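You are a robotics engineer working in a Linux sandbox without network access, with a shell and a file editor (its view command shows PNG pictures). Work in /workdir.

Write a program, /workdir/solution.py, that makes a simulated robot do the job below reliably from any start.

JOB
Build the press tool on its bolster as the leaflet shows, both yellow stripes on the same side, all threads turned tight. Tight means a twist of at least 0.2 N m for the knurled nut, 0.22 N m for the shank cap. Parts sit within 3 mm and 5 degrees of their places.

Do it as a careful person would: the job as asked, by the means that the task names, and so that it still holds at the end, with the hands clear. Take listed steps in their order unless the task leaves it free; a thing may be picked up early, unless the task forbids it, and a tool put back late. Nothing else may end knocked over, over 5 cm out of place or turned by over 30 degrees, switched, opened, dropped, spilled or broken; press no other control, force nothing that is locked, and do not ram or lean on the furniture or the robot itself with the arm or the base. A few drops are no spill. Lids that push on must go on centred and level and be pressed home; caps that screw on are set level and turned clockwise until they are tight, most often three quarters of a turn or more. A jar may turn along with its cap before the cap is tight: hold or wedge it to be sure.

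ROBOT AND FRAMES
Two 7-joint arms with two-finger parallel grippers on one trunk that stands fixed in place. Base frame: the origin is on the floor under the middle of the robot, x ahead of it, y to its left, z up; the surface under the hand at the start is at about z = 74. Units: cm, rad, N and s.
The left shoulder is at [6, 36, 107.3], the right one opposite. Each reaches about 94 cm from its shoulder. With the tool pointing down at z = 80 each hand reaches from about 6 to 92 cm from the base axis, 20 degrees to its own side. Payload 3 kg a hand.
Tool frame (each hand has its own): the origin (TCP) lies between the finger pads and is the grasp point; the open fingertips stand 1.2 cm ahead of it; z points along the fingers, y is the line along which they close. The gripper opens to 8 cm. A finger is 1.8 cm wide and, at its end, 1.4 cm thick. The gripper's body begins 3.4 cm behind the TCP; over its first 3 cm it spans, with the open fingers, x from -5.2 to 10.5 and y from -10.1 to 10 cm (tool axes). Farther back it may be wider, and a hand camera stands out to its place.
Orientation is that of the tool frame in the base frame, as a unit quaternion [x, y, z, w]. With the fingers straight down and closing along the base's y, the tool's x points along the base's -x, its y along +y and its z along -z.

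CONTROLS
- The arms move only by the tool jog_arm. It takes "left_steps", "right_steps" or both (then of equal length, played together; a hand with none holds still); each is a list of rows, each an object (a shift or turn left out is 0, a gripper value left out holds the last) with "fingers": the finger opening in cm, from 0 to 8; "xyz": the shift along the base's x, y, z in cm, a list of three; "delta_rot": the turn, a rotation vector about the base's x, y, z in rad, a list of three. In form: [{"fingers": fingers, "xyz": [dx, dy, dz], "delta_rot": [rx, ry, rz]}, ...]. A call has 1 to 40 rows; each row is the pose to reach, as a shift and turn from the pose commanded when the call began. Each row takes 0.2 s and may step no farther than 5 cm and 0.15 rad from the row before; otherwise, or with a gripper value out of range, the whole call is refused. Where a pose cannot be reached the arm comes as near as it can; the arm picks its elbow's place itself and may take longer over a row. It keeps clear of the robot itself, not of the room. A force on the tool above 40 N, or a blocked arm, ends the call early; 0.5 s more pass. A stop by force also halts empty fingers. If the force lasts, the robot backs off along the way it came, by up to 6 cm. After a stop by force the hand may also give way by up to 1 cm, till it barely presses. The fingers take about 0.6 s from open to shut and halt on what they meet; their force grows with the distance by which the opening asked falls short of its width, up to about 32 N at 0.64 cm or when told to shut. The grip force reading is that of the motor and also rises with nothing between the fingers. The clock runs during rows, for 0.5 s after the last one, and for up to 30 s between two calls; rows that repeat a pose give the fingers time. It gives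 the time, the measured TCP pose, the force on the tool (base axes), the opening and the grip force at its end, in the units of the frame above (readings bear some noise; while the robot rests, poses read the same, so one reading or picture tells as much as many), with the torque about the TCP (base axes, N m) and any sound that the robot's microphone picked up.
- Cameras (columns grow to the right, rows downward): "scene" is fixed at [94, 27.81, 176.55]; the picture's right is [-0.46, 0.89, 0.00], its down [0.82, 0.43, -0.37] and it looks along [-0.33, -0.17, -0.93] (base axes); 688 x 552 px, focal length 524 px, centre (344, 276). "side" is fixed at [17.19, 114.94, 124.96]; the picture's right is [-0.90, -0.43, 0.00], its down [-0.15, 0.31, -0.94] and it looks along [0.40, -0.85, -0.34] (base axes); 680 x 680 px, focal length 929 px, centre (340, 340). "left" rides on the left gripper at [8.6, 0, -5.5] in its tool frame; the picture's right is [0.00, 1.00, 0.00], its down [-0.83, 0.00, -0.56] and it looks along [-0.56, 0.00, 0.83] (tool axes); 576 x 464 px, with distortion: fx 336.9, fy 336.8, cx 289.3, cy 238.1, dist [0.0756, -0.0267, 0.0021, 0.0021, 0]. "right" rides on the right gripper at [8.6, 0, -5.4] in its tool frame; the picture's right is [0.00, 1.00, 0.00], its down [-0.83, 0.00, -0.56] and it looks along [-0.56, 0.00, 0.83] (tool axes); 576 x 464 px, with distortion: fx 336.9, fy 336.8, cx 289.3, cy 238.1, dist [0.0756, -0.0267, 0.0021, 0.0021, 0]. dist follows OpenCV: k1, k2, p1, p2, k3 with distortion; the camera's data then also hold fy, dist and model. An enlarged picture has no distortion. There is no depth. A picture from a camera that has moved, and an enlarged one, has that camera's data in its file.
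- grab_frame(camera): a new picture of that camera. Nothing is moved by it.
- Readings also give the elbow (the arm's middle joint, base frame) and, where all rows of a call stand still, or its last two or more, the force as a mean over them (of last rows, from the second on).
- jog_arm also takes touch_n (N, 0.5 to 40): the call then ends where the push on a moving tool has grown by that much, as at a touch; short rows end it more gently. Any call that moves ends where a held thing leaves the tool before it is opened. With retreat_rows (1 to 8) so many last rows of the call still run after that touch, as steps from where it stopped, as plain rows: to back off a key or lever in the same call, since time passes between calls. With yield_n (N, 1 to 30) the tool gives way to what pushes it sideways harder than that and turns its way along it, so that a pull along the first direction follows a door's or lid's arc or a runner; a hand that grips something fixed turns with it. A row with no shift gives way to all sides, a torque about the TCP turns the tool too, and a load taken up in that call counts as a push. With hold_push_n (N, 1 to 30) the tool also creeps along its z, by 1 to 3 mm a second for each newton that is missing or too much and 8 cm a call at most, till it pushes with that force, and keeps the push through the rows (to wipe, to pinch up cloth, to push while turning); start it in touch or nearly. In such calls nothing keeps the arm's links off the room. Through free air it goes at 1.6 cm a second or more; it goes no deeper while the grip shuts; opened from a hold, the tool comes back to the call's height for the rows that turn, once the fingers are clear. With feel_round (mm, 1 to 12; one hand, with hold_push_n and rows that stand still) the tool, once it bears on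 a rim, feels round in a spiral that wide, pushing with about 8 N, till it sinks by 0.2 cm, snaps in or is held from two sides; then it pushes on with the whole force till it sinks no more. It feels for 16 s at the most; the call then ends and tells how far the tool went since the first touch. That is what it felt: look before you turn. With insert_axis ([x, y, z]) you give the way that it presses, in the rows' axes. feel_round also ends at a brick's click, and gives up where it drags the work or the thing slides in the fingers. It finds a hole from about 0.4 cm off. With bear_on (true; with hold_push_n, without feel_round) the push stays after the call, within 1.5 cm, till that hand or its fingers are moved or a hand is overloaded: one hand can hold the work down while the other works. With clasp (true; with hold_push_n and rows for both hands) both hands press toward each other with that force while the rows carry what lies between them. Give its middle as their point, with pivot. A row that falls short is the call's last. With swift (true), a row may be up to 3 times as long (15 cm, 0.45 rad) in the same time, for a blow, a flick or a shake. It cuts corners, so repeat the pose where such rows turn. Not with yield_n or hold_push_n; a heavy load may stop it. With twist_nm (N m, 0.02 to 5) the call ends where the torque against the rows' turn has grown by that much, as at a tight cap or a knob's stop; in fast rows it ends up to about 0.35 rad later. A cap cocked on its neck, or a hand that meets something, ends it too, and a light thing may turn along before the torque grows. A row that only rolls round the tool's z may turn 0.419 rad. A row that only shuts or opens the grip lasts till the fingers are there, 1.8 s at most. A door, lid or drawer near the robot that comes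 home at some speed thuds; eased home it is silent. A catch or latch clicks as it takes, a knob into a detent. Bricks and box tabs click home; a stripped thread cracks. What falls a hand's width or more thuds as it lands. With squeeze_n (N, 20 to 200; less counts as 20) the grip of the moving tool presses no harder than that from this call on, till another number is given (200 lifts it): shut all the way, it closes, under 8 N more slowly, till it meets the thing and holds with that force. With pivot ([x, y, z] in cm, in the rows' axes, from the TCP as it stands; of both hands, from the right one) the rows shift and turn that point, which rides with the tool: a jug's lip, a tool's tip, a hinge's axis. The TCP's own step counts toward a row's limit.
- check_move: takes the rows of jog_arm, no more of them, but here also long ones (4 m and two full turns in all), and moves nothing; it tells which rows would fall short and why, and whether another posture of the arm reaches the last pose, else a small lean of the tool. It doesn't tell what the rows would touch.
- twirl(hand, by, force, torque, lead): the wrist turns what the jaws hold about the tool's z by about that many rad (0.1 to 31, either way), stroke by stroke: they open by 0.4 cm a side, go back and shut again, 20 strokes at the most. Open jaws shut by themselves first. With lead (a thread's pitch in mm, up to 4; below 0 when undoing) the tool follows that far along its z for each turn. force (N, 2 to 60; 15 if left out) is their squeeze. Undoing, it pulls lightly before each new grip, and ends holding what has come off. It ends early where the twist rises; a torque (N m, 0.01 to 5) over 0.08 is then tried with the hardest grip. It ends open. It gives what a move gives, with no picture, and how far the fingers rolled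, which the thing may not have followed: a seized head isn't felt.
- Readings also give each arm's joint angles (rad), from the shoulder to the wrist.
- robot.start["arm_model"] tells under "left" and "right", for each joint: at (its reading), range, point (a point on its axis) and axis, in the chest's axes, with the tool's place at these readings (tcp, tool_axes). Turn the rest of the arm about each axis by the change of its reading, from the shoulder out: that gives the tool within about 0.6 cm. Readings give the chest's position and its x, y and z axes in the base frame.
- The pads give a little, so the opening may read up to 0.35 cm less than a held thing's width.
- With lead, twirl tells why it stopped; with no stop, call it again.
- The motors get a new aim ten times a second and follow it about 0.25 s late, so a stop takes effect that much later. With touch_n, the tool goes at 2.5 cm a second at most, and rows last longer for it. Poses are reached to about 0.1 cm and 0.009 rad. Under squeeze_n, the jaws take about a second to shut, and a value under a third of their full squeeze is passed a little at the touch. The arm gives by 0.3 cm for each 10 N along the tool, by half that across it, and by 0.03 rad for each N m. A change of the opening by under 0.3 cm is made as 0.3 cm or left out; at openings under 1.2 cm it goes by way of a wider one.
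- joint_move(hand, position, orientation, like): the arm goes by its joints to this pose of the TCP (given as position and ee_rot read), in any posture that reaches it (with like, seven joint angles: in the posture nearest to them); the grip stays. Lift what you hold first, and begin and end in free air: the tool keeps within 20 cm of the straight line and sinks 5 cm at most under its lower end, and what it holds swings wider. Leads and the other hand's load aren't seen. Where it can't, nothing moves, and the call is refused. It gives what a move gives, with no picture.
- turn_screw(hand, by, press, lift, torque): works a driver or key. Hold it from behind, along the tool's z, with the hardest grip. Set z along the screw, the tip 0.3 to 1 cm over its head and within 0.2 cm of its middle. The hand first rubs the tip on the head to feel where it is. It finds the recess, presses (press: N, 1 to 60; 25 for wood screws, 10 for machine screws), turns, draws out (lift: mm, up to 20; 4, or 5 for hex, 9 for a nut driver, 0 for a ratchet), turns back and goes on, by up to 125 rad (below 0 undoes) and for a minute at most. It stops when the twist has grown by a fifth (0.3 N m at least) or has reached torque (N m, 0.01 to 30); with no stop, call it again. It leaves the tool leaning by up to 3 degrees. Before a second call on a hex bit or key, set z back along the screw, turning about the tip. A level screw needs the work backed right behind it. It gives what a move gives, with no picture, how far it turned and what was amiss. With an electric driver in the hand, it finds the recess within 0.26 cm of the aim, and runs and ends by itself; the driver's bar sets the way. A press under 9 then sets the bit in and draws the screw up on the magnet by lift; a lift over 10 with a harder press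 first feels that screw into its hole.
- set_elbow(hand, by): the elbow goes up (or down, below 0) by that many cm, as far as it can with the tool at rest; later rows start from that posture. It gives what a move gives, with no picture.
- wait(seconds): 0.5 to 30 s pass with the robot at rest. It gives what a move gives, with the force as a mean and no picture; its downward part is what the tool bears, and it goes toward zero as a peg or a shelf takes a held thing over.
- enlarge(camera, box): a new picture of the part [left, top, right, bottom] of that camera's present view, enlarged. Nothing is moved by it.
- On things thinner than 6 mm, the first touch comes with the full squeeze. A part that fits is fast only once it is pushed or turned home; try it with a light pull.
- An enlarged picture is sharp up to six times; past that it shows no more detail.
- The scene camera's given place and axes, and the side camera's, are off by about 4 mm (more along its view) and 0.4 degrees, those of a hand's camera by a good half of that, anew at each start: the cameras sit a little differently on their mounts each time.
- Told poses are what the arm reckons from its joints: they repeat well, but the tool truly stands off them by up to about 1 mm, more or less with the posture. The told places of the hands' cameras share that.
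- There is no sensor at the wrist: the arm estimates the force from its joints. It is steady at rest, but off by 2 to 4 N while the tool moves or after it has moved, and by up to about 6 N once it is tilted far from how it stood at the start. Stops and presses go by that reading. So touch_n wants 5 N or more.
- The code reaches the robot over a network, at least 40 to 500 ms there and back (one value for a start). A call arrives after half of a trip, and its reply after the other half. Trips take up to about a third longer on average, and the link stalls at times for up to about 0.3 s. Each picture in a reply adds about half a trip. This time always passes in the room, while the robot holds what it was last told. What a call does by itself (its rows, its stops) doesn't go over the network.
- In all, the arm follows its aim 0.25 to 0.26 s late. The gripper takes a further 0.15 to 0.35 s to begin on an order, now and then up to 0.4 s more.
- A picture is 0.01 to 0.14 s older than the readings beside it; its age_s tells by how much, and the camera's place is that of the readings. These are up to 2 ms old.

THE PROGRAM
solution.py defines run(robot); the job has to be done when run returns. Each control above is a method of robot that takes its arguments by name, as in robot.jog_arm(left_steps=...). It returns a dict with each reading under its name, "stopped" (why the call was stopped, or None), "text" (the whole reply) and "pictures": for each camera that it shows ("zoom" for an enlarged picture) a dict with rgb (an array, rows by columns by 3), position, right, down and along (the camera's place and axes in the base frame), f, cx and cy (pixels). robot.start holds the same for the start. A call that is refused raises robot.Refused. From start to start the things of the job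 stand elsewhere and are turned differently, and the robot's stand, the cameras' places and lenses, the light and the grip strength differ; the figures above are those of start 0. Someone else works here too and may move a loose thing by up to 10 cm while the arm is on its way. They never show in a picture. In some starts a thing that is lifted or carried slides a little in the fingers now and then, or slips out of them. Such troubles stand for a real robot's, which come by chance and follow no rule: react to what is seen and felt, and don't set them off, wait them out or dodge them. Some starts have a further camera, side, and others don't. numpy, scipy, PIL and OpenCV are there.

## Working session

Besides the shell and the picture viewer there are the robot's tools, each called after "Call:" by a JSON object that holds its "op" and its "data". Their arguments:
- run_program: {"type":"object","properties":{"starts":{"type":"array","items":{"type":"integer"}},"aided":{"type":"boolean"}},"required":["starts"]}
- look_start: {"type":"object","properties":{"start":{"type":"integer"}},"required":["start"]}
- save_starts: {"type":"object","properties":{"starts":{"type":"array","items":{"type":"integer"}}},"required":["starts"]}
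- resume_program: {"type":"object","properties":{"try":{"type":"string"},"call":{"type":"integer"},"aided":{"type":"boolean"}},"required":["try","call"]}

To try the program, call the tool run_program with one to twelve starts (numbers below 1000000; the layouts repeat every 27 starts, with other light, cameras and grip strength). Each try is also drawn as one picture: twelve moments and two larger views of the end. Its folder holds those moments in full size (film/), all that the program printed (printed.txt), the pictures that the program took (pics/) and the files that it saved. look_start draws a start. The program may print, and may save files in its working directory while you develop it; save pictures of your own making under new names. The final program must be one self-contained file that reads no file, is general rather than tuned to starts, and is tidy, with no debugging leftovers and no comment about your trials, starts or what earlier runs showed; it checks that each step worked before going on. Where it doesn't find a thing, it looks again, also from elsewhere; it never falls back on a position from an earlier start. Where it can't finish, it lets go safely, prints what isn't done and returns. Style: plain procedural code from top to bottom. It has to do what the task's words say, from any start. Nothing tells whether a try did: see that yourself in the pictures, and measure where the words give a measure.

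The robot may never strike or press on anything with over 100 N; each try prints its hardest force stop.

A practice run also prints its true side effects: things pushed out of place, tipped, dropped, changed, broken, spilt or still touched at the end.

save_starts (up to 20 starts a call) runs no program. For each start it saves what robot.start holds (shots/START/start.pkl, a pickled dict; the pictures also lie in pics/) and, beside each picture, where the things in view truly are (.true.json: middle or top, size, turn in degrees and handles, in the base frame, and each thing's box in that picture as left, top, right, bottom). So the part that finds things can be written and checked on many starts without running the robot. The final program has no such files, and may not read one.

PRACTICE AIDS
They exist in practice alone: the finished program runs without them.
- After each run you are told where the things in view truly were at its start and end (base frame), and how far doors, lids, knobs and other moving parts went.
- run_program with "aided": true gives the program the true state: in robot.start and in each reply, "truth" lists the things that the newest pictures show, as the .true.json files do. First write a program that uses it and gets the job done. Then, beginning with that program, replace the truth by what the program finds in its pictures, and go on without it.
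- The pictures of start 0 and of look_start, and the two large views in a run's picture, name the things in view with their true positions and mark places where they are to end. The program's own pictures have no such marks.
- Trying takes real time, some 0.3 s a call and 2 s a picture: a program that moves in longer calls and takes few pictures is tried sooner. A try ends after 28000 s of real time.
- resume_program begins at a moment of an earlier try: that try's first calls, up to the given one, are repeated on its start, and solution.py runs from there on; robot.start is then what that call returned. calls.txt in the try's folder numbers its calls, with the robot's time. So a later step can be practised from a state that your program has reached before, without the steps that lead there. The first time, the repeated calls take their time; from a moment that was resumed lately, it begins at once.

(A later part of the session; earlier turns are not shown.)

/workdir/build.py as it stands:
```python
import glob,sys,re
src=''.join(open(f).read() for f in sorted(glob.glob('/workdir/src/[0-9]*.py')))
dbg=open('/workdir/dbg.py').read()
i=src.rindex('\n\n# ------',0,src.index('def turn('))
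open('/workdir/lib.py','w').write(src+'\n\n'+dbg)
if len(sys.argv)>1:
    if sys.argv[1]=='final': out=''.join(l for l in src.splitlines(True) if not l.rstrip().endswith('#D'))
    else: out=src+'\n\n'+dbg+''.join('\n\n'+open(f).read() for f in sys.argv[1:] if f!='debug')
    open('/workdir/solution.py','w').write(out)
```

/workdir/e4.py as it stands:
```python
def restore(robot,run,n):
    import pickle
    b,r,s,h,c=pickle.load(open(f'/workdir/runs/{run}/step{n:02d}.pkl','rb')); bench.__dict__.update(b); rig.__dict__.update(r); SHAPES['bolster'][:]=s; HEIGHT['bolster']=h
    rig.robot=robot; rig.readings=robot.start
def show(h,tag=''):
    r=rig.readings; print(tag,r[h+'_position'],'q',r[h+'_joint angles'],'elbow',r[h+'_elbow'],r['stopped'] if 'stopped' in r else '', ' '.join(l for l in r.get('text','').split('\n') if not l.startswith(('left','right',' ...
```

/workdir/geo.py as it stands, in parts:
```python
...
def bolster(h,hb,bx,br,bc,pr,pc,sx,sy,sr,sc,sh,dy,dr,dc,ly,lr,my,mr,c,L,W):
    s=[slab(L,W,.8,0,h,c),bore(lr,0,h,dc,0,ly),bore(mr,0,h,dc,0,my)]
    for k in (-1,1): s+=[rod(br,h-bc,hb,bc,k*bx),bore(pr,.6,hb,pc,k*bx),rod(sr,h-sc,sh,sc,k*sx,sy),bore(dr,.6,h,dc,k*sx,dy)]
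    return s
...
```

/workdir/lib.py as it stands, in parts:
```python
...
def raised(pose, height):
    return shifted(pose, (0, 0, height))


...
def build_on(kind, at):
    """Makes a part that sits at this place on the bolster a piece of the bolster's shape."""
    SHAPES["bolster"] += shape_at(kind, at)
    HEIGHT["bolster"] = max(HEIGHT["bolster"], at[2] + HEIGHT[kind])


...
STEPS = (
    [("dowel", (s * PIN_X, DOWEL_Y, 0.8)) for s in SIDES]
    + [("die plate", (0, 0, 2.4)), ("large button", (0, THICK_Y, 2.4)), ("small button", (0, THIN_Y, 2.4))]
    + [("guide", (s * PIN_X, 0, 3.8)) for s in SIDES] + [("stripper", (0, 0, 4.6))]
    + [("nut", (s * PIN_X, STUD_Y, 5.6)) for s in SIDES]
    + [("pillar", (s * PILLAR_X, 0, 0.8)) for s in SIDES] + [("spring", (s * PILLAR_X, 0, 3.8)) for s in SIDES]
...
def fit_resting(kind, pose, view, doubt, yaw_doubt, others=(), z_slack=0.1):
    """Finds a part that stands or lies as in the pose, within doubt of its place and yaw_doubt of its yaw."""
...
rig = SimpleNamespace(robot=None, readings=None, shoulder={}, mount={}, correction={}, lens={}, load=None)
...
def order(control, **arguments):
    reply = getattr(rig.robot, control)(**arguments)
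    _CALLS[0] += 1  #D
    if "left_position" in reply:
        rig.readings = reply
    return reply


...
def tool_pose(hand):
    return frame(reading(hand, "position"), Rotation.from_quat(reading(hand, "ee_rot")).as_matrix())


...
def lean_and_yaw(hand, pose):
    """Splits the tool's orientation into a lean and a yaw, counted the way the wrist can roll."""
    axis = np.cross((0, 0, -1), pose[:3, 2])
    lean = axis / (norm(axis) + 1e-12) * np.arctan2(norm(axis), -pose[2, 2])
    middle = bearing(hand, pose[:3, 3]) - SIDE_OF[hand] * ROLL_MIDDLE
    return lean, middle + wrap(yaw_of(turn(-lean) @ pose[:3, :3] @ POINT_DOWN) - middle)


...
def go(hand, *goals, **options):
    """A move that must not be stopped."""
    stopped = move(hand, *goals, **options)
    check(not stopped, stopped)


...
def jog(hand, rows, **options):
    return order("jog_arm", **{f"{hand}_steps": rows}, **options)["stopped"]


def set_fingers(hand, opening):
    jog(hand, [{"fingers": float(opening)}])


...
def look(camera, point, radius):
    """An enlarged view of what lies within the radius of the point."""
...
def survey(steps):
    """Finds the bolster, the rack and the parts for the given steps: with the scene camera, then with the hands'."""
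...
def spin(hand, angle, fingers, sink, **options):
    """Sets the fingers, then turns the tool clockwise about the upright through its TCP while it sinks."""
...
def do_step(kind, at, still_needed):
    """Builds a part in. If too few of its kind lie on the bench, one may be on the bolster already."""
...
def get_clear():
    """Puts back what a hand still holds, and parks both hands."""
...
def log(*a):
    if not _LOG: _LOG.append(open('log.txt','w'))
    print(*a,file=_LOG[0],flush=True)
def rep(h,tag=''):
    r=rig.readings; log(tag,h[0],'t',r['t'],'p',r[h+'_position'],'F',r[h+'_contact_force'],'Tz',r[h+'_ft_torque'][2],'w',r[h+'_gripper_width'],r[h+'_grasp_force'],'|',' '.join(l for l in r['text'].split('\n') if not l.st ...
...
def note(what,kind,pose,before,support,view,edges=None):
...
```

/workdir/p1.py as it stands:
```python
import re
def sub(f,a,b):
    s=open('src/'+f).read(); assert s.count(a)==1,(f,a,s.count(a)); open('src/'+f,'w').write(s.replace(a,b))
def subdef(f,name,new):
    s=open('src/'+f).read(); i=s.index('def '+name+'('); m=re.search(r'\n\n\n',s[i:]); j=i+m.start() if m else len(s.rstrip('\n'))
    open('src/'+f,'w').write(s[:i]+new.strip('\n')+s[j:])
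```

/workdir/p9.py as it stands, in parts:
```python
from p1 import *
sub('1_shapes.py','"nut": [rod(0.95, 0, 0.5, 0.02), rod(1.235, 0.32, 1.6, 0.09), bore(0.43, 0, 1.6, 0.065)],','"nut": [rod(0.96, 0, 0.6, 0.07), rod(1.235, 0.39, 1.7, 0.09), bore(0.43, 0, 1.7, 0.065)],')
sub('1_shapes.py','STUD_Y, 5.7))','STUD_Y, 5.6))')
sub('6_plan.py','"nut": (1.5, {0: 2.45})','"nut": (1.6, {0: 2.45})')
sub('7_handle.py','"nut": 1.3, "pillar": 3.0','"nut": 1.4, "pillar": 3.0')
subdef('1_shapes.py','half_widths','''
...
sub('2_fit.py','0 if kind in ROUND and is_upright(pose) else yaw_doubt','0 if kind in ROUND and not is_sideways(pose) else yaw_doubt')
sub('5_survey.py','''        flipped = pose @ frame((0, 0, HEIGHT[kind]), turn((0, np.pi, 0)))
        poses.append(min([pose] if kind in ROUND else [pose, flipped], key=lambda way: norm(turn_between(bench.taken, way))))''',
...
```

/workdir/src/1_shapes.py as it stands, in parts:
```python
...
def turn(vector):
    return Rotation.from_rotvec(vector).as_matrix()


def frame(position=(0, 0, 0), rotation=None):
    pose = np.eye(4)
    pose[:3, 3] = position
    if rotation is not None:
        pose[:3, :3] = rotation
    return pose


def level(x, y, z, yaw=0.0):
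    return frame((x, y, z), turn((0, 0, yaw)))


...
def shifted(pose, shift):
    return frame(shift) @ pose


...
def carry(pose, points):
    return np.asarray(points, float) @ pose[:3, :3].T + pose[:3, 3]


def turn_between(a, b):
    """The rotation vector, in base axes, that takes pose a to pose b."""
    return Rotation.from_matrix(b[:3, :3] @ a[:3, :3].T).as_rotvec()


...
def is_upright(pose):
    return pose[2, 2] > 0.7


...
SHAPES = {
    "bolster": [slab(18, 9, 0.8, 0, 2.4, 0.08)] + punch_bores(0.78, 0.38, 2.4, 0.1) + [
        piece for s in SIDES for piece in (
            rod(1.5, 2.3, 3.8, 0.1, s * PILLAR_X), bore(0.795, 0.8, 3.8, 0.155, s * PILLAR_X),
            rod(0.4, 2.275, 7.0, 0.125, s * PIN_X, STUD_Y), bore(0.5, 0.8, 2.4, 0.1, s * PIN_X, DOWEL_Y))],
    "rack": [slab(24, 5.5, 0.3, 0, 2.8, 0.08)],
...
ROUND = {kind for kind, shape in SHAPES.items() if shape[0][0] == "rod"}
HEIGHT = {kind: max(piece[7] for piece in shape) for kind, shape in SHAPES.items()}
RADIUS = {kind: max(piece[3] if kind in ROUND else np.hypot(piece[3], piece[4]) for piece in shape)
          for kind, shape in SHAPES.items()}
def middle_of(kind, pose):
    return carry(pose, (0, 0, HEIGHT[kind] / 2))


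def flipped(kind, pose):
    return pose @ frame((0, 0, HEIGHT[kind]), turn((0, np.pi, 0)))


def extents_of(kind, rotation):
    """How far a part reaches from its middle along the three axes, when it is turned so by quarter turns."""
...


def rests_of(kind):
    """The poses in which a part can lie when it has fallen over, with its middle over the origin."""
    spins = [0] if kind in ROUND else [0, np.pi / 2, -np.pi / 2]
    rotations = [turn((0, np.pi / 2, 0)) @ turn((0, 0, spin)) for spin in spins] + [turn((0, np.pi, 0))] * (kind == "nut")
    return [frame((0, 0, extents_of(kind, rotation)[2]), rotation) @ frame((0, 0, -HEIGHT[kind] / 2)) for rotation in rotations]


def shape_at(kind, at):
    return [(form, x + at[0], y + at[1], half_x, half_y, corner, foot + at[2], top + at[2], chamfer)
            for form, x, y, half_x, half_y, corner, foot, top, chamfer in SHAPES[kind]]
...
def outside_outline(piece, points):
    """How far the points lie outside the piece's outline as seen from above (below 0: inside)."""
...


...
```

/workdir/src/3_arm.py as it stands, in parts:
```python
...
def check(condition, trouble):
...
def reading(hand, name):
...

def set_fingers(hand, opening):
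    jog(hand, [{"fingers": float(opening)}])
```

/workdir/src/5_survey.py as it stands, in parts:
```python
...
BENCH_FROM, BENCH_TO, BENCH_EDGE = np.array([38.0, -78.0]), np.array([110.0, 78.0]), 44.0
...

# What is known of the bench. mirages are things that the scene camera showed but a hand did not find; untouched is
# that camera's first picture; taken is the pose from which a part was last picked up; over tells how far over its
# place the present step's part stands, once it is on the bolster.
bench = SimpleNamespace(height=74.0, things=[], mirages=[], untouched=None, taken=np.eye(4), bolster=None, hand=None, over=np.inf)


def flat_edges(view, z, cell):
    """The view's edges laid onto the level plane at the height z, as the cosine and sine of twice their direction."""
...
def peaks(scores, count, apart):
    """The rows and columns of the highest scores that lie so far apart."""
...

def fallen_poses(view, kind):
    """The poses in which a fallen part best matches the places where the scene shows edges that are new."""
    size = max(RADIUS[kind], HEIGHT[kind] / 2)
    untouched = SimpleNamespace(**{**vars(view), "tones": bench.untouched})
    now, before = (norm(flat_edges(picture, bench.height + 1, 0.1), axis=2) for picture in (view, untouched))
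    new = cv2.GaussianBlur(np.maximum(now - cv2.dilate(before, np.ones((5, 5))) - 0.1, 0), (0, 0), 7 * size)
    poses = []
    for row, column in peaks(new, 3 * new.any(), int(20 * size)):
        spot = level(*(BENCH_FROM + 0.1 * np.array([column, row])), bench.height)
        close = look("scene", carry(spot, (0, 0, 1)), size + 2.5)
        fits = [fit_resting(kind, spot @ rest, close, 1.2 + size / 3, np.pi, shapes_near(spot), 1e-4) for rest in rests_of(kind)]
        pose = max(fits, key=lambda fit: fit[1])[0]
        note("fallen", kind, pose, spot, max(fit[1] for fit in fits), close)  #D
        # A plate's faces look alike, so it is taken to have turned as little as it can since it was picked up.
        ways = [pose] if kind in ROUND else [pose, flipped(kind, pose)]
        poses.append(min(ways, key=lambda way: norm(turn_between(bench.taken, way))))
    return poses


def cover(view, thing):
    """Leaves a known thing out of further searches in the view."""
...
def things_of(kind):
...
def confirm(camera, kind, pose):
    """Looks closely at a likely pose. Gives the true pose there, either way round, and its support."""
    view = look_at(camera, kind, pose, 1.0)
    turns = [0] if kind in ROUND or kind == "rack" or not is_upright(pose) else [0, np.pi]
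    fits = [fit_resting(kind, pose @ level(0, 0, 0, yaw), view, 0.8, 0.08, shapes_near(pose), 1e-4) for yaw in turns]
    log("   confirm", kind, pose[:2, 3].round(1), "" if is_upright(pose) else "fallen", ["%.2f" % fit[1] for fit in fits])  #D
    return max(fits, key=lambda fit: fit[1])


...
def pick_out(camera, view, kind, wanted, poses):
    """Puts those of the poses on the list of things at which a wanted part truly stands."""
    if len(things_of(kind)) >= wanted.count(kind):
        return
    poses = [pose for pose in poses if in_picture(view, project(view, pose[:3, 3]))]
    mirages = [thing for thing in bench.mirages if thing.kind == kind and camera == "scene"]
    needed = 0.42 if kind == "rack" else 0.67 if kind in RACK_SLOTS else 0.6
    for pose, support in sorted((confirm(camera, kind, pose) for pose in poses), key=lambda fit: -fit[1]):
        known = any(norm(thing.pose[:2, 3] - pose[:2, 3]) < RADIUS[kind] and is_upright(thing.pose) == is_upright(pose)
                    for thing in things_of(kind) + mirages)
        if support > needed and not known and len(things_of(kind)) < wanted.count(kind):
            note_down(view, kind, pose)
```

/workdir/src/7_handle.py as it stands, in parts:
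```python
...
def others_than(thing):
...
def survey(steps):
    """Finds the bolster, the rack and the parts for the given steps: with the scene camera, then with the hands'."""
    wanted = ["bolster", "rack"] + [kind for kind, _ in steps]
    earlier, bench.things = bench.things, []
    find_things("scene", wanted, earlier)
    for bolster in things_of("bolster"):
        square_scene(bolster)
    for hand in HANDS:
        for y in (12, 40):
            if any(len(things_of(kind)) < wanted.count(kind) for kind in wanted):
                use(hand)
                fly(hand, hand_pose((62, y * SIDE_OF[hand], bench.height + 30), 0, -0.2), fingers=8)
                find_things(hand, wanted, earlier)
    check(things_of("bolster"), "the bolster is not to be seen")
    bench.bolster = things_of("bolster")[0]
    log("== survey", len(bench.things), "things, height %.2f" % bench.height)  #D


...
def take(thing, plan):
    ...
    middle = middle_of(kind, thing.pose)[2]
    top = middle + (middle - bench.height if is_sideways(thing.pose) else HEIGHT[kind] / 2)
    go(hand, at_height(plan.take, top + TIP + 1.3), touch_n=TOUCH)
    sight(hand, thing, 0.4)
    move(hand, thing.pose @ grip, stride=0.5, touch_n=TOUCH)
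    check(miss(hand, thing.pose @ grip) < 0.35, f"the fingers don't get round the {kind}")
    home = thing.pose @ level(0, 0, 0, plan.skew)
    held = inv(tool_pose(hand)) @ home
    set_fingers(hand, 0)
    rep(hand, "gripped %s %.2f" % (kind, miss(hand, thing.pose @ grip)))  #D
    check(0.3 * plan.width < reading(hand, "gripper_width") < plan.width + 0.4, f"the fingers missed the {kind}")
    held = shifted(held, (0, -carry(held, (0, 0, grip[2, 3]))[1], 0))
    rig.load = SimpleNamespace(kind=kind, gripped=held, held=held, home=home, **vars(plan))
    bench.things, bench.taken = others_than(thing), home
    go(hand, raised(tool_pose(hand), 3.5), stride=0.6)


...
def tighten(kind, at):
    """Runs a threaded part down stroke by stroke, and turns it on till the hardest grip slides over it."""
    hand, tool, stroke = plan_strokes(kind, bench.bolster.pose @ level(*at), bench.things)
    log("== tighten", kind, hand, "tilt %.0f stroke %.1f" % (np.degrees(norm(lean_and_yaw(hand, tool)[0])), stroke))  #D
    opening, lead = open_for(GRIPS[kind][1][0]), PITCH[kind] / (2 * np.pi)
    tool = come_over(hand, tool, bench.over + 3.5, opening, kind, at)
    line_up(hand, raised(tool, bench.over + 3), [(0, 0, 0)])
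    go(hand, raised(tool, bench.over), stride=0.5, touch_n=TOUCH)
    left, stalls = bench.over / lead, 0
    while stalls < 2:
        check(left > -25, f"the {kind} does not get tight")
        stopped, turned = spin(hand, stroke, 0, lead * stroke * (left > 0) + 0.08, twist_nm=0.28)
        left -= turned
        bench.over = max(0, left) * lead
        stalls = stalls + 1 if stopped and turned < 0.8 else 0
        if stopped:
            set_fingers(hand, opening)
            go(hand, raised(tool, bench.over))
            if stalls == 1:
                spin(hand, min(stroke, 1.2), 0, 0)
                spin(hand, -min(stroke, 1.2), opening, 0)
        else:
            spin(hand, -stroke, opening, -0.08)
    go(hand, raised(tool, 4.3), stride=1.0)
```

```bash
cd /workdir; for s in 138 140 152 135; do sed -n '/step 14/,$p' runs/046_start$s/log.txt | grep -E "sight bolster|seated punch plate|====" | sed -E 's/\[[0-9]+\] //; s/ d \[.*\] q/ q/; s/ rt [0-9]+//; s/\[.* (-?[0-9.]+) *\]/\1/; s/ t [0-9.]+ call.*//' | tr '\n' ';'; echo; done; sed -n '/^def run/,$p' runs/023_start5/solution.py | head -30
```

```text
==== step 14 punch plate;sight bolster 3.14 q 0.81;sight bolster 3.12 q 0.93;seated punch plate 3.03 q 0.81;==== step 15 thick punch;sight bolster 3.56 q 0.79;sight bolster 3.54 q 0.80;==== step 16 thin punch;sight bolster 3.59 q 0.80;sight bolster 3.54 q 0.78;==== step 17 cap;sight bolster 3.04 q 0.75;sight bolster 2.97 q 0.81;sight bolster 4.4 q 0.78;
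==== step 14 punch plate;sight bolster -88.62 q 0.77;sight bolster -88.71 q 0.86;seated punch plate -88.61 q 0.80;==== step 15 thick punch;sight bolster -88.76 q 0.78;sight bolster -88.7 q 0.81;==== step 16 thin punch;sight bolster -88.81 q 0.79;sight bolster -88.76 q 0.81;==== step 17 cap;sight bolster -88.8 q 0.79;sight bolster -88.59 q 0.80;sight bolster -86.99 q 0.67;
==== step 14 punch plate;sight bolster 127.12 q 0.79;sight bolster 127.18 q 0.94;seated punch plate 127.06 q 0.79;==== step 15 thick punch;sight bolster 127.23 q 0.79;sight bolster 127.23 q 0.80;==== step 16 thin punch;sight bolster 127.09 q 0.78;sight bolster 127.13 q 0.81;==== step 17 cap;sight bolster 127.06 q 0.78;sight bolster 127.14 q 0.73;sight bolster 128.5 q 0.71;
==== step 14 punch plate;sight bolster -100.54 q 0.77;sight bolster -100.48 q 0.84;seated punch plate -100.58 q 0.79;==== step 15 thick punch;sight bolster -100.42 q 0.79;sight bolster -100.28 q 0.78;==== step 16 thin punch;sight bolster -100.37 q 0.78;sight bolster -100.41 q 0.81;==== step 17 cap;sight bolster -100.34 q 0.76;sight bolster -100.42 q 0.78;sight bolster -99.61 q 0.72;
def run(robot):
    load(robot,'b'); _CALLS[0]=350; h='right'; g=raised(tool_pose(h)@level(0,0,0,-.6),-.25)
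    for how in (dict(force=15,torque=.2),dict(force=15,torque=.3),dict(force=60,torque=.3),dict(force=25,torque=.45),dict(force=60,torque=1.0)):
        home(h,g); roll(h,-1.2,4)
        r=order('twirl',hand=h,by=3,lead=1.25,**how); log(how,'t',r['t'],r['text'].split('chest axes')[1].split('\n')[1:],nut_yaw())
    home(h,g); roll(h,-1.2,4)
    home(h,g)
    for tw in (.2,.3,.4,.5): roll(h,1.2,8,twist_nm=tw); home(h,g)
    roll(h,1.6,4); home(h,g); roll(h,1.6,16); home(h,g); roll(h,1.6,40); set_fingers(h,4)
```

```bash
cd /workdir; cat > e8.py <<'EOF'
def yaws(h):
    T=order('grab_frame',camera='side' if 'side' in rig.robot.start.get('pictures',{}) else h)['truth']+order('grab_frame',camera='scene')['truth']
    d={t['name']:t['yaw'] for t in T}
    return [d.get(k) for k in ('shank cap','punch plate','die set bolster')]
def say(h,tag):
    r=rig.readings; Tz=r[h+'_ft_torque'][2]; y=np.degrees(lean_and_yaw(h,tool_pose(h))[1]); w=r[h+'_gripper_width']; st='STOP' if r.get('stopped') else ''
    print(tag,'hand %.1f Tz %.2f w %.2f'%(y,Tz,w),st,yaws(h),flush=True)
def run(robot):
    restore(robot,'046_start138',17); h='right'; tool=tool_pose(h)
    say(h,'start')
    for i in range(2):
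        spin(h,1.2,0,0); say(h,'slip'); set_fingers(h,3.7); say(h,'open'); go(h,tool)
        spin(h,2.97,0,0.08,twist_nm=0.28); say(h,'stop'); set_fingers(h,3.7); say(h,'open'); go(h,tool)
    low=raised(tool,-2.2)
    set_fingers(h,6.6); go(h,low,stride=0.5,touch_n=7)
    for tw in (0.15,0.2,0.25,0.3,0.4,0.5,0.6):
        set_fingers(h,0)
        jog(h,[{'delta_rot':[0,0,-0.015*(i+1)]} for i in range(30)],twist_nm=tw); say(h,'body %.2f'%tw); set_fingers(h,6.6); say(h,'open'); go(h,low)
    set_fingers(h,0); say(h,'grip')
    for i in range(24):
        jog(h,[{'delta_rot':[0,0,0.02]},{'delta_rot':[0,0,0.04]}]); say(h,'undo')
    for i in range(24):
        jog(h,[{'delta_rot':[0,0,-0.02]},{'delta_rot':[0,0,-0.04]}]); say(h,'redo')
    set_fingers(h,6.6); say(h,'end')
EOF
python3 build.py e8.py
```

```text
(no output)
```

Call:
{"op": "resume_program", "data": {"try": "046_start138", "call": 811, "aided": true}}

```text
start 138: the program crashed; ended at 1382 s after 0 calls; force stops 0; side effects: none; picture: runs/047_start138/film.png
truly, at the start (base frame, cm): die set bolster middle [77.5, -4.9, 77.5], turned 3.0 degrees; guide pillar middle [83.5, 24.0, 80.5], turned -94.0 degrees; dowel pin middle [82.9, 15.2, 77.1], turned -94.0 degrees; strip guide middle [71.9, 5.7, 74.4], turned 69.0 degrees; urethane spring middle [63.2, -27.1, 76.5], turned 61.0 degrees; guide pillar middle [83.2, 19.5, 80.5], turned -94.0 degrees; dowel pin middle [82.6, 11.6, 77.1], turned -94.0 degrees; strip guide middle [63.2, -1.6, 74.4], turned -134.0 degrees; urethane spring middle [56.2, -36.4, 76.5], turned 17.0 degrees; die plate middle [58.2, 27.5, 74.7], turned 157.0 degrees; stripper plate middle [72.2, -16.4, 74.5], turned 173.0 degrees; punch plate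 middle [88.0, -40.9, 75.4], turned 29.0 degrees; small die button middle [63.1, 12.0, 74.7], turned 112.0 degrees; thin punch middle [82.3, 8.0, 78.7], turned -94.0 degrees; large die button middle [83.4, 40.0, 74.7], turned 29.0 degrees; thick punch middle [82.1, 4.0, 78.7], turned -94.0 degrees
truly, at the end (base frame, cm): die set bolster middle [77.4, -4.9, 77.5], turned 3.0 degrees; guide pillar middle [70.6, -5.4, 80.5], turned -117.0 degrees; dowel pin middle [80.2, -6.3, 77.1], turned 162.0 degrees; strip guide middle [80.1, -4.8, 78.2], turned 3.0 degrees; urethane spring middle [70.6, -5.4, 80.3], turned 85.0 degrees; guide pillar middle [84.2, -4.4, 80.5], turned -174.0 degrees; dowel pin middle [74.8, -6.6, 77.1], turned -97.0 degrees; strip guide middle [74.7, -5.0, 78.2], turned 4.0 degrees; urethane spring middle [84.3, -4.4, 80.3], turned 1.0 degrees; die plate middle [77.4, -4.9, 77.1], turned 4.0 degrees; stripper plate middle [77.4, -4.9, 79.1], turned 3.0 degrees; punch plate middle [77.4, -4.9, 84.2], turned 5.0 degrees; small die button middle [77.5, -6.1, 77.1], turned 25.0 degrees; thin punch middle [77.5, -6.0, 82.7], turned -96.0 degrees; large die button middle [77.3, -4.0, 77.1], turned 62.0 degrees; thick punch middle [77.3, -4.0, 82.7], turned -76.0 degrees
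Traceback (most recent call last):
  File "solution.py", line 1484, in run
    restore(robot,'046_start138',17); h='right'; tool=tool_pose(h)
    ^^^^^^^
NameError: name 'restore' is not defined
```

```bash
cd /workdir; grep -n "^def " e4.py; python3 build.py e4.py e8.py; grep -c "^def restore" solution.py
```

```text
1:def restore(robot,run,n):
5:def show(h,tag=''):
1
```

Call:
{"op": "resume_program", "data": {"try": "046_start138", "call": 811, "aided": true}}

```text
start 138: the program ran to its end; ended at 1512 s after 238 calls; force stops 0; side effects: none; picture: runs/048_start138/film.png
truly, at the start (base frame, cm): die set bolster middle [77.5, -4.9, 77.5], turned 3.0 degrees; guide pillar middle [83.5, 24.0, 80.5], turned -94.0 degrees; dowel pin middle [82.9, 15.2, 77.1], turned -94.0 degrees; strip guide middle [71.9, 5.7, 74.4], turned 69.0 degrees; urethane spring middle [63.2, -27.1, 76.5], turned 61.0 degrees; guide pillar middle [83.2, 19.5, 80.5], turned -94.0 degrees; dowel pin middle [82.6, 11.6, 77.1], turned -94.0 degrees; strip guide middle [63.2, -1.6, 74.4], turned -134.0 degrees; urethane spring middle [56.2, -36.4, 76.5], turned 17.0 degrees; die plate middle [58.2, 27.5, 74.7], turned 157.0 degrees; stripper plate middle [72.2, -16.4, 74.5], turned 173.0 degrees; punch plate middle [88.0, -40.9, 75.4], turned 29.0 degrees; small die button middle [63.1, 12.0, 74.7], turned 112.0 degrees; thin punch middle [82.3, 8.0, 78.7], turned -94.0 degrees; large die button middle [83.4, 40.0, 74.7], turned 29.0 degrees; thick punch middle [82.1, 4.0, 78.7], turned -94.0 degrees
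truly, at the end (base frame, cm): die set bolster middle [77.4, -4.9, 77.5], turned 3.0 degrees; guide pillar middle [70.6, -5.2, 80.5], turned -119.0 degrees; strip guide middle [80.1, -4.8, 78.2], turned 3.0 degrees; urethane spring middle [70.6, -5.2, 80.3], turned 83.0 degrees; guide pillar middle [84.2, -4.5, 80.5], turned -169.0 degrees; strip guide middle [74.7, -5.0, 78.2], turned 4.0 degrees; urethane spring middle [84.3, -4.5, 80.3], turned 0.0 degrees; die plate middle [77.4, -4.9, 77.1], turned 4.0 degrees; stripper plate middle [77.4, -4.9, 79.1], turned 3.0 degrees; punch plate middle [77.4, -4.9, 84.2], turned 2.0 degrees; thin punch middle [77.4, -6.1, 82.7], turned -99.0 degrees; thick punch middle [77.4, -4.0, 82.7], turned -79.0 degrees; knurled nut middle [80.1, -4.1, 80.4], turned -171.0 degrees; knurled nut middle [74.7, -4.4, 80.4], turned -136.0 degrees; shank cap middle [77.4, -4.9, 87.2], turned 142.0 degrees; pin stand middle [82.8, 14.0, 75.3], turned -94.0 degrees
.02 w 5.38  [136.0, 2.0, 3.0]
undo hand 154.9 Tz -0.31 w 5.38  [138.0, 4.0, 3.0]
undo hand 156.9 Tz -0.11 w 5.38  [139.0, 5.0, 3.0]
undo hand 158.7 Tz -0.33 w 5.38  [139.0, 5.0, 3.0]
undo hand 161.4 Tz -0.18 w 5.38  [142.0, 5.0, 3.0]
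undo hand 163.6 Tz -0.06 w 5.38  [144.0, 5.0, 3.0]
undo hand 166.0 Tz -0.13 w 5.38  [146.0, 5.0, 3.0]
undo hand 168.7 Tz 0.05 w 5.38  [149.0, 5.0, 3.0]
undo hand 170.7 Tz 0.03 w 5.38  [151.0, 5.0, 3.0]
undo hand 173.1 Tz 0.00 w 5.38  [153.0, 5.0, 3.0]
undo hand 175.6 Tz 0.09 w 5.38  [156.0, 5.0, 3.0]
undo hand 178.1 Tz 0.15 w 5.38  [158.0, 5.0, 3.0]
undo hand 180.2 Tz 0.10 w 5.38  [160.0, 5.0, 3.0]
undo hand 182.5 Tz -0.05 w 5.38  [163.0, 5.0, 3.0]
undo hand 184.8 Tz 0.01 w 5.38  [165.0, 5.0, 3.0]
undo hand 187.2 Tz 0.09 w 5.38  [167.0, 5.0, 3.0]
undo hand 189.5 Tz 0.11 w 5.38  [170.0, 5.0, 3.0]
undo hand 191.6 Tz 0.16 w 5.38  [172.0, 5.0, 3.0]
undo hand 193.9 Tz 0.19 w 5.38  [174.0, 5.0, 3.0]
undo hand 196.2 Tz 0.13 w 5.38  [176.0, 5.0, 3.0]
undo hand 198.6 Tz 0.08 w 5.38  [179.0, 5.0, 3.0]
undo hand 200.8 Tz 0.04 w 5.38  [-179.0, 5.0, 3.0]
undo hand 203.0 Tz -0.09 w 5.38  [-177.0, 5.0, 3.0]
undo hand 205.3 Tz -0.03 w 5.38  [-175.0, 5.0, 3.0]
undo hand 207.5 Tz -0.14 w 5.38  [-172.0, 5.0, 3.0]
redo hand 205.7 Tz -0.06 w 5.38  [-175.0, 5.0, 3.0]
redo hand 203.4 Tz -0.01 w 5.38  [-177.0, 5.0, 3.0]
redo hand 200.7 Tz -0.04 w 5.38  [-179.0, 5.0, 3.0]
redo hand 198.8 Tz 0.18 w 5.38  [179.0, 5.0, 3.0]
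redo hand 196.4 Tz 0.15 w 5.38  [176.0, 5.0, 3.0]
redo hand 193.8 Tz 0.10 w 5.38  [174.0, 5.0, 3.0]
redo hand 191.9 Tz 0.14 w 5.38  [172.0, 5.0, 3.0]
redo hand 189.5 Tz 0.08 w 5.38  [170.0, 5.0, 3.0]
redo hand 187.3 Tz 0.21 w 5.38  [167.0, 5.0, 3.0]
redo hand 185.0 Tz 0.15 w 5.38  [165.0, 5.0, 3.0]
redo hand 182.5 Tz 0.11 w 5.38  [163.0, 5.0, 3.0]
redo hand 180.3 Tz 0.20 w 5.38  [160.0, 5.0, 3.0]
redo hand 178.2 Tz 0.13 w 5.38  [158.0, 5.0, 3.0]
redo hand 175.8 Tz 0.18 w 5.38  [156.0, 5.0, 3.0]
redo hand 173.8 Tz 0.15 w 5.38  [154.0, 4.0, 3.0]
redo hand 171.3 Tz 0.35 w 5.38  [151.0, 3.0, 3.0]
redo hand 169.2 Tz 0.38 w 5.38  [149.0, 2.0, 3.0]
redo hand 167.1 Tz 0.46 w 5.38  [147.0, 2.0, 3.0]
redo hand 165.1 Tz 0.42 w 5.38  [145.0, 2.0, 3.0]
redo hand 162.8 Tz 0.45 w 5.38  [144.0, 2.0, 3.0]
redo hand 160.3 Tz 0.51 w 5.38  [143.0, 2.0, 3.0]
redo hand 158.0 Tz 0.36 w 5.38  [142.0, 2.0, 3.0]
redo hand 155.8 Tz 0.35 w 5.38  [142.0, 2.0, 3.0]
redo hand 153.4 Tz 0.22 w 5.38  [142.0, 2.0, 3.0]
end hand 152.9 Tz -0.08 w 6.58  [142.0, 2.0, 3.0]
```

```bash
cd /workdir; head -28 runs/048_start138/printed.txt
```

```text
start hand 152.8 Tz -0.18 w 3.68  [141.0, 5.0, 3.0]
slip hand 84.2 Tz 0.18 w 2.46  [None, 2.0, 3.0]
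open hand 84.2 Tz 0.10 w 3.65  [None, 2.0, 3.0]
stop hand 145.4 Tz 0.02 w 2.48 STOP [None, 5.0, 3.0]
open hand 145.4 Tz 0.10 w 3.68  [None, 5.0, 3.0]
slip hand 84.4 Tz 0.46 w 2.46  [None, 3.0, 3.0]
open hand 84.4 Tz 0.32 w 3.65  [None, 2.0, 3.0]
stop hand 144.3 Tz 0.08 w 2.48 STOP [None, 5.0, 3.0]
open hand 144.3 Tz 0.22 w 3.68  [None, 5.0, 3.0]
body 0.15 hand 152.2 Tz 0.20 w 5.38 STOP [139.0, 4.0, 3.0]
open hand 152.2 Tz 0.26 w 6.58  [139.0, 4.0, 3.0]
body 0.20 hand 150.6 Tz 0.08 w 5.38 STOP [None, 2.0, 3.0]
open hand 150.6 Tz 0.19 w 6.58  [None, 2.0, 3.0]
body 0.25 hand 152.3 Tz 0.04 w 5.38 STOP [137.0, 2.0, 3.0]
open hand 152.3 Tz 0.13 w 6.58  [137.0, 2.0, 3.0]
body 0.30 hand 152.3 Tz 0.02 w 5.38 STOP [137.0, 2.0, 3.0]
open hand 152.3 Tz 0.10 w 6.58  [137.0, 2.0, 3.0]
body 0.40 hand 152.3 Tz 0.02 w 5.38 STOP [137.0, 2.0, 3.0]
open hand 152.3 Tz 0.14 w 6.58  [137.0, 2.0, 3.0]
body 0.50 hand 143.2 Tz 0.12 w 5.35 STOP [None, 2.0, 3.0]
open hand 143.2 Tz 0.14 w 6.65  [None, 2.0, 3.0]
body 0.60 hand 142.9 Tz 0.26 w 5.35 STOP [None, 2.0, 3.0]
open hand 142.9 Tz 0.20 w 6.65  [None, 2.0, 3.0]
grip hand 152.7 Tz -0.02 w 5.38  [136.0, 2.0, 3.0]
undo hand 154.9 Tz -0.31 w 5.38  [138.0, 4.0, 3.0]
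undo hand 156.9 Tz -0.11 w 5.38  [139.0, 5.0, 3.0]
undo hand 158.7 Tz -0.33 w 5.38  [139.0, 5.0, 3.0]
undo hand 161.4 Tz -0.18 w 5.38  [142.0, 5.0, 3.0]
```

```bash
cd /workdir
cat > p10.py <<'EOF'
from p1 import sub, subdef
sub('7_handle.py',"            if stalls == 1:\n","            if stalls:\n")
sub('3_arm.py','''def set_fingers(hand, opening):
    jog(''','''def set_fingers(hand, opening):
    return jog(''')
sub('7_handle.py','''    set_fingers(hand, 0)
    rep(hand, "gripped''','''    stopped = set_fingers(hand, 0)
    rep(hand, "gripped''')
sub('7_handle.py','''    check(0.3 * plan.width < reading(hand, "gripper_width") < plan.width + 0.4, f"the fingers missed the {kind}")''',
'''    width = reading(hand, "gripper_width")
    check(not stopped and 0.3 * plan.width < width < plan.width + 0.4, f"the fingers missed the {kind}")''')
sub('7_handle.py','''    bench.bolster = things_of("bolster")[0]
''','''    bench.bolster = things_of("bolster")[0]
    bench.first = bench.first or [thing.pose for thing in others_than(bench.bolster)]
''')
sub('5_survey.py','''# What is known of the bench. mirages are things that the scene camera showed but a hand did not find; untouched is
# that camera's first picture; taken is the pose from which a part was last picked up; over tells how far over its
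# place the present step's part stands, once it is on the bolster.
bench = SimpleNamespace(height=74.0, things=[], mirages=[], untouched=None, taken=np.eye(4), bolster=None, hand=None, over=np.inf)''',
'''# What is known of the bench. mirages are things that the scene camera showed but a hand did not find; untouched is
# that camera's first picture, and first holds the parts' poses in it; taken is the pose from which a part was last
# picked up; over tells how far over its place the present step's part stands, once it is on the bolster.
bench = SimpleNamespace(height=74.0, things=[], mirages=[], untouched=None, first=[], taken=np.eye(4), bolster=None,
                        hand=None, over=np.inf)''')
subdef('5_survey.py','fallen_poses','''
def new_spots(view, size):
    """The places where the scene shows edges that it did not show at first, leaving out known things that were moved."""
    now = SimpleNamespace(**{**vars(view), "free": np.ones_like(view.free)})
    for thing in bench.things:
        if all(norm(thing.pose - pose) > 1.5 for pose in bench.first):
            cover(now, thing)
    before = SimpleNamespace(**{**vars(now), "tones": bench.untouched})
    now, before = (norm(flat_edges(picture, bench.height + 1, 0.1), axis=2) for picture in (now, before))
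    new = cv2.GaussianBlur(np.maximum(now - cv2.dilate(before, np.ones((5, 5))) - 0.1, 0), (0, 0), 7 * size)
    return [level(*(BENCH_FROM + 0.1 * np.array([column, row])), bench.height)
            for row, column in peaks(new, 3 * new.any(), int(20 * size))]


def borne(view, kind, pose):
    """Takes a part that seems to be on the table along the line of sight onto the flat thing it is on, if any."""
    ray = view.camera[:3, 3] - middle_of(kind, pose)
    for thing in bench.things:
        piece = SHAPES[thing.kind][0]
        lifted = shifted(pose, ray * piece[7] / ray[2])
        over = outside_outline(piece, carry(inv(thing.pose), middle_of(kind, lifted))) < 0
        if over and thing.kind not in ROUND and is_upright(thing.pose):
            return lifted
    return pose


def fallen_poses(view, kind):
    """The poses in which a dropped part best matches what is new in the scene."""
    size, poses = max(RADIUS[kind], HEIGHT[kind] / 2), []
    for spot in new_spots(view, size):
        close = look("scene", carry(spot, (0, 0, 1)), size + 2.5)
        fits = [fit_resting(kind, spot @ rest, close, 1.2 + size / 3, np.pi, z_slack=1e-4) for rest in rests_of(kind)]
        pose = borne(view, kind, max(fits, key=lambda fit: fit[1])[0])
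        note("fallen", kind, pose, spot, max(fit[1] for fit in fits), close)  #D
        # A plate's faces look alike, so on its edge it is taken to have turned as little as it can since it was picked up.
        ways = [pose] if kind in ROUND or is_upright(pose) else [pose, flipped(kind, pose)]
        poses.append(min(ways, key=lambda way: norm(turn_between(bench.taken, way))))
    return poses
''')
subdef('1_shapes.py','rests_of','''
def rests_of(kind):
    """The poses in which a dropped part can come to rest, with its middle over the origin."""
    spins = [0] if kind in ROUND else [0, np.pi / 2, -np.pi / 2]
    rotations = [turn((0, np.pi / 2, 0)) @ turn((0, 0, spin)) for spin in spins]
    rotations += [np.eye(3)] + [turn((0, np.pi, 0))] * (kind == "nut")
    return [frame((0, 0, extents_of(kind, rotation)[2]), rotation) @ frame((0, 0, -HEIGHT[kind] / 2))
            for rotation in rotations]
''')
sub('5_survey.py','''    turns = [0] if kind in ROUND or kind == "rack" or not is_upright(pose) else [0, np.pi]
''','''    built_on = kind == "bolster" and bench.bolster and norm(bench.bolster.pose - pose) < 1
    turns = [0] if kind in ROUND or kind == "rack" or built_on or not is_upright(pose) else [0, np.pi]
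''')
sub('5_survey.py','''needed = 0.42 if kind == "rack" else''','''needed = 0.42 if kind in ("rack", "bolster") else''')
EOF
python3 p10.py; grep -n "rests_of" src/* t_fall.py; for d in runs/042* runs/046*; do sed '/== survey/q' $d/log.txt | grep -E "confirm (dowel|thin punch|thick punch|pillar)" | awk '{print $NF}' | tr -d "[]'" ; done | sort | tr '\n' ' '; echo; echo later; for d in runs/042* runs/046*; do sed '1,/== survey/d' $d/log.txt | grep -E "confirm (dowel|thin punch|thick punch|pillar)" | awk '{print $2 $NF}' | tr -d "[]'" ; done | sort | uniq | tr '\n' ' '
```

```text
src/1_shapes.py:148:def rests_of(kind):
src/5_survey.py:103:        fits = [fit_resting(kind, spot @ rest, close, 1.2 + size / 3, np.pi, z_slack=1e-4) for rest in rests_of(kind)]
t_fall.py:18:            R=rests_of(kind); P=level(*(p0[:2,3]+rng.normal(0,3,2)),74,rng.uniform(-3.14,3.14))@R[rng.integers(len(R))]
0.73 0.75 0.76 0.77 0.77 0.79 0.79 0.79 0.79 0.80 0.80 0.80 0.80 0.80 0.81 0.81 0.82 0.82 0.82 0.82 0.83 0.83 0.83 0.83 0.83 0.84 0.84 0.84 0.84 0.84 0.84 0.84 0.84 0.84 0.85 0.85 0.85 0.85 0.85 0.85 0.85 0.85 0.85 0.86 0.86 0.86 0.86 0.86 0.86 0.86 0.86 0.86 0.86 0.86 0.86 0.86 0.86 0.87 0.87 0.87 0.87 0.87 0.87 0.87 0.87 0.87 0.88 0.88 0.88 0.88 0.88 0.88 0.88 0.88 0.89 0.89 0.89 0.89 0.89 0.89 0.89 0.89 0.89 0.89 0.89 0.90 0.90 0.90 0.90 0.90 0.90 0.90 0.90 0.90 0.90 0.90 0.91 0.91 0.91 0.91 0.92 0.92 0.92 0.92 0.92 0.92 0.92 0.92 0.93 0.93 0.93 0.93 0.93 0.93 0.94 0.94 0.94 0.94 0.94 0.94 0.94 0.95 0.95 0.95 0.95 0.95 0.96 0.96 0.96 0.96 0.96 0.96 0.96 0.96 0.96 0.97 0.97 0.97 0.97 0.98 0.98 0.98 0.99 0.99 
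later
dowel0.00 dowel0.01 dowel0.04 dowel0.05 dowel0.06 dowel0.07 dowel0.09 dowel0.10 dowel0.11 dowel0.12 dowel0.13 dowel0.14 dowel0.15 dowel0.16 dowel0.17 dowel0.18 dowel0.20 dowel0.21 dowel0.22 dowel0.24 dowel0.25 dowel0.26 dowel0.31 dowel0.44 dowel0.47 dowel0.48 dowel0.49 dowel0.54 dowel0.63 dowel0.64 dowel0.65 dowel0.66 dowel0.67 pillar0.21 pillar0.23 pillar0.24 pillar0.80 pillar0.85 pillar0.86 pillar0.88 pillar0.89 pillar0.90 pillar0.91 pillar0.92 pillar0.93 pillar0.94 pillar0.95 pillar0.96 pillar0.97 pillar0.98 pillar0.99 thick0.80 thick0.81 thick0.83 thick0.84 thick0.85 thick0.86 thick0.87 thick0.88 thick0.89 thick0.90 thick0.91 thin0.82 thin0.83 thin0.85 thin0.86 thin0.87 thin0.88 thin0.89 thin0.90 
```

```bash
cd /workdir; sed -i 's/else 0.67 if kind in RACK_SLOTS/else 0.7 if kind in RACK_SLOTS/' src/5_survey.py; cat > e9.py <<'EOF'
def run(robot):
    restore(robot,'046_start137',0); bench.bolster=things_of('bolster')[0]
    bench.first=[t.pose for t in others_than(bench.bolster)]
    bench.things=[t for t in bench.things if t.kind!='dowel']; build_on(*STEPS[0]); bench.hand='left'
    for i in range(3):
        try:
            get_clear(); survey(STEPS[1:])
            do_step(*STEPS[1],1); print('done'); break
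        except Trouble as t:
            print('trouble',t); log('!!!! TROUBLE',t)
    get_clear()
EOF
python3 build.py e4.py e9.py
```

```text
(no output)
```

Call:
{"op": "resume_program", "data": {"try": "046_start137", "call": 112, "aided": true}}

```text
start 137: the program ran to its end; ended at 242 s after 88 calls; force stops 0; side effects: none; picture: runs/049_start137/film.png
truly, at the start (base frame, cm): die set bolster middle [54.3, 0.5, 77.5], turned 122.0 degrees; guide pillar middle [81.6, 32.4, 80.5], turned -88.0 degrees; dowel pin middle [81.9, 23.6, 77.1], turned -88.0 degrees; strip guide middle [67.2, 7.4, 74.4], turned 26.0 degrees; urethane spring middle [80.4, 0.7, 76.5], turned 62.0 degrees; guide pillar middle [81.8, 27.9, 80.5], turned -88.0 degrees; dowel pin middle [82.1, 20.0, 77.1], turned -88.0 degrees; strip guide middle [72.7, 37.7, 74.4], turned 33.0 degrees; urethane spring middle [50.2, -24.7, 76.5], turned -44.0 degrees; die plate middle [69.1, 16.7, 74.7], turned 109.0 degrees; stripper plate middle [59.1, -21.6, 74.5], turned 65.0 degrees; punch plate middle [78.1, -13.2, 75.4], turned -57.0 degrees; small die button middle [64.3, 38.6, 74.7], turned -28.0 degrees; thin punch middle [82.2, 16.5, 78.7], turned -88.0 degrees; large die button middle [81.7, 39.3, 74.7], turned -155.0 degrees; thick punch middle [82.4, 12.5, 78.7], turned -88.0 degrees
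truly, at the end (base frame, cm): die set bolster middle [54.3, 0.5, 77.5], turned 122.0 degrees; guide pillar middle [81.6, 32.4, 80.5], turned -88.0 degrees; dowel pin middle [54.2, 3.6, 77.1], turned 128.0 degrees; strip guide middle [67.2, 7.4, 74.4], turned 26.0 degrees; urethane spring middle [80.4, 0.7, 76.5], turned 62.0 degrees; guide pillar middle [81.8, 27.9, 80.5], turned -88.0 degrees; dowel pin middle [57.0, -1.0, 77.1], turned -109.0 degrees; strip guide middle [72.7, 37.7, 74.4], turned 33.0 degrees; urethane spring middle [50.2, -24.7, 76.5], turned -44.0 degrees; die plate middle [69.1, 16.7, 74.7], turned 109.0 degrees; stripper plate middle [59.1, -21.6, 74.5], turned 65.0 degrees; punch plate middle [78.1, -13.2, 75.4], turned -57.0 degrees; small die button middle [64.3, 38.6, 74.7], turned -28.0 degrees; thin punch middle [82.2, 16.4, 78.7], turned -88.0 degrees; large die button middle [81.7, 39.3, 74.7], turned -155.0 degrees; thick punch middle [82.4, 12.5, 78.7], turned -88.0 degrees
done
```

```bash
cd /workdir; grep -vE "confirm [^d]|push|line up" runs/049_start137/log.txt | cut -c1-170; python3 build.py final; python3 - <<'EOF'
import re
s=open('/workdir/solution.py').read().splitlines()
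print(len(s)); 
for i,l in enumerate(s,1):
    if len(l)>120: print(i,len(l),l.strip()[:80])
EOF
python3 -m pyflakes solution.py 2>&1 | head; grep -n "log(\|rep(\|note(\|_CALLS\|save_step" solution.py
```

```text
   leaflet [96.88   3.986 86.9  ] 0.75
   confirm die plate [69.  16.8]  ['0.87', '0.38']
   confirm dowel [81.8 23.5]  ['0.66']
   confirm dowel [81.9 19.9]  ['0.65']
   confirm dowel [81.8 23.5]  ['0.64']
   confirm dowel [81.9 19.9]  ['0.65']
   confirm dowel [ 49.5 -30.2]  ['0.17']
   confirm dowel [ 68.6 -60.5]  ['0.28']
[1] fallen dowel [69.76 15.07 75.39  0.  ] d [-0.14 -0.13  1.4   0.    0.    0.  ] q 0.88 rt 169
[2] fallen dowel [ 52.67  14.21  74.49 179.5 ] d [   1.87   -1.59    0.5  -127.03    0.55  127.03] q 0.10 rt 170
[3] fallen dowel [45.76 15.94 74.49 90.42] d [ -2.04  -3.36   0.5  -69.59  69.08  69.59] q 0.24 rt 171
   confirm dowel [69.8 15.1]  ['0.92']
   confirm dowel [52.7 14.2] fallen ['0.10']
   confirm dowel [45.8 15.9] fallen ['0.24']
[4] sight bolster [ 54.28   0.45  73.99 121.64] d [-0.01 -0.03 -0.    0.    0.   -0.28] q 0.78 rt 178
== survey 20 things, height 73.99
[5] sight dowel [69.83 15.01 75.42  0.  ] d [ 0.09 -0.02  0.03  0.    0.    0.  ] q 0.83 rt 181
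== take dowel left tilt 0 cost 0.1 
[6] sight dowel [69.81 15.06 75.46 -0.  ] d [-0.02  0.05  0.04  0.    0.   -0.  ] q 0.81 rt 185
gripped dowel 0.11 l t 192.1 p [69.91, 15.03, 79.49] F [2.8, 0.8, -0.9] Tz -0.14 w 0.91 36.0 | 
[7] sight bolster [ 54.2    0.54  73.97 121.7 ] d [-0.08  0.1  -0.02  0.    0.    0.05] q 0.80 rt 203
[8] held dowel [ 54.12   3.62  78.36 -98.74] d [-0.03  0.01  0.    0.19  0.48  0.  ] q 0.67 rt 205
down l t 204.5 p [54.19, 3.61, 79.89] F [4.1, -0.6, -1.0] Tz -0.07 w 0.91 36.2 | stopped in row 5 (left hand): TOUCH
   over the seat -0.01
[9] sight bolster [ 54.17   0.53  74.01 121.62] d [-0.04 -0.01  0.04  0.    0.   -0.07] q 0.80 rt 230
   pressed to -0.01
[10] sight bolster [ 54.19   0.52  74.   121.63] d [ 0.02 -0.01 -0.01  0.    0.    0.01] q 0.79 rt 245
[11] seated dowel [ 54.14   3.66  74.8  121.63] d [ 0.   -0.    0.    0.27  0.23  0.  ] q 0.69 rt 246
1451
568 124 fingers, support = settle(sights, fingers, fingers @ inv(tool) @ view.camera, [1
639 124 return [level(*(BENCH_FROM + (np.array([column, row]) + half + 0.5) * cell - 0.0
644 121 """The places where the scene shows edges that it did not show at first, leaving
675 123 # A plate's faces look alike, so on its edge it is taken to have turned as littl
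747 121 slots = [rack.pose @ level(x, 0, RACK_FLOOR) for rack in things_of("rack") for x
805 129 FINGER_POINTS = np.vstack([box_points((-0.9, 0.9), (0, 1.45), (-0.6, TIP)), box_
834 125 near = (local[:, 2] - radii < HEIGHT[thing.kind] + 2) & (norm(local[:, :2], axis
837 124 side, over = outside_outline(piece, local[near]), np.maximum(local[near, 2] - pi
883 128 return [way_of(hand_pose((0, 0, height), yaw, tilt), width, cost + 12 * abs(tilt
906 137 ways.append(way_of(inv(lying) @ tool, width, cost + 6 * (tilt ** 2 + last_tilt *
1062 125 return shapes + [(SHAPES[thing.kind], thing.pose) for thing in things if norm(th
1070 128 fits = [fit_resting(thing.kind, way, view, doubt, min(0.25, doubt / 6), others, 
1153 121 "nut": 1.4, "pillar": 3.0, "spring": 8.4, "punch plate": 3.4, "thick punch": 6.8
1156 125 "nut": 1.0, "pillar": 2.4, "spring": 3.0, "punch plate": 1.0, "thick punch": 0.6
1309 132 rows = [{"fingers": float(fingers)}] + [{"xyz": [0, 0, -sink * share], "delta_ro
python3.13: No module named pyflakes
```

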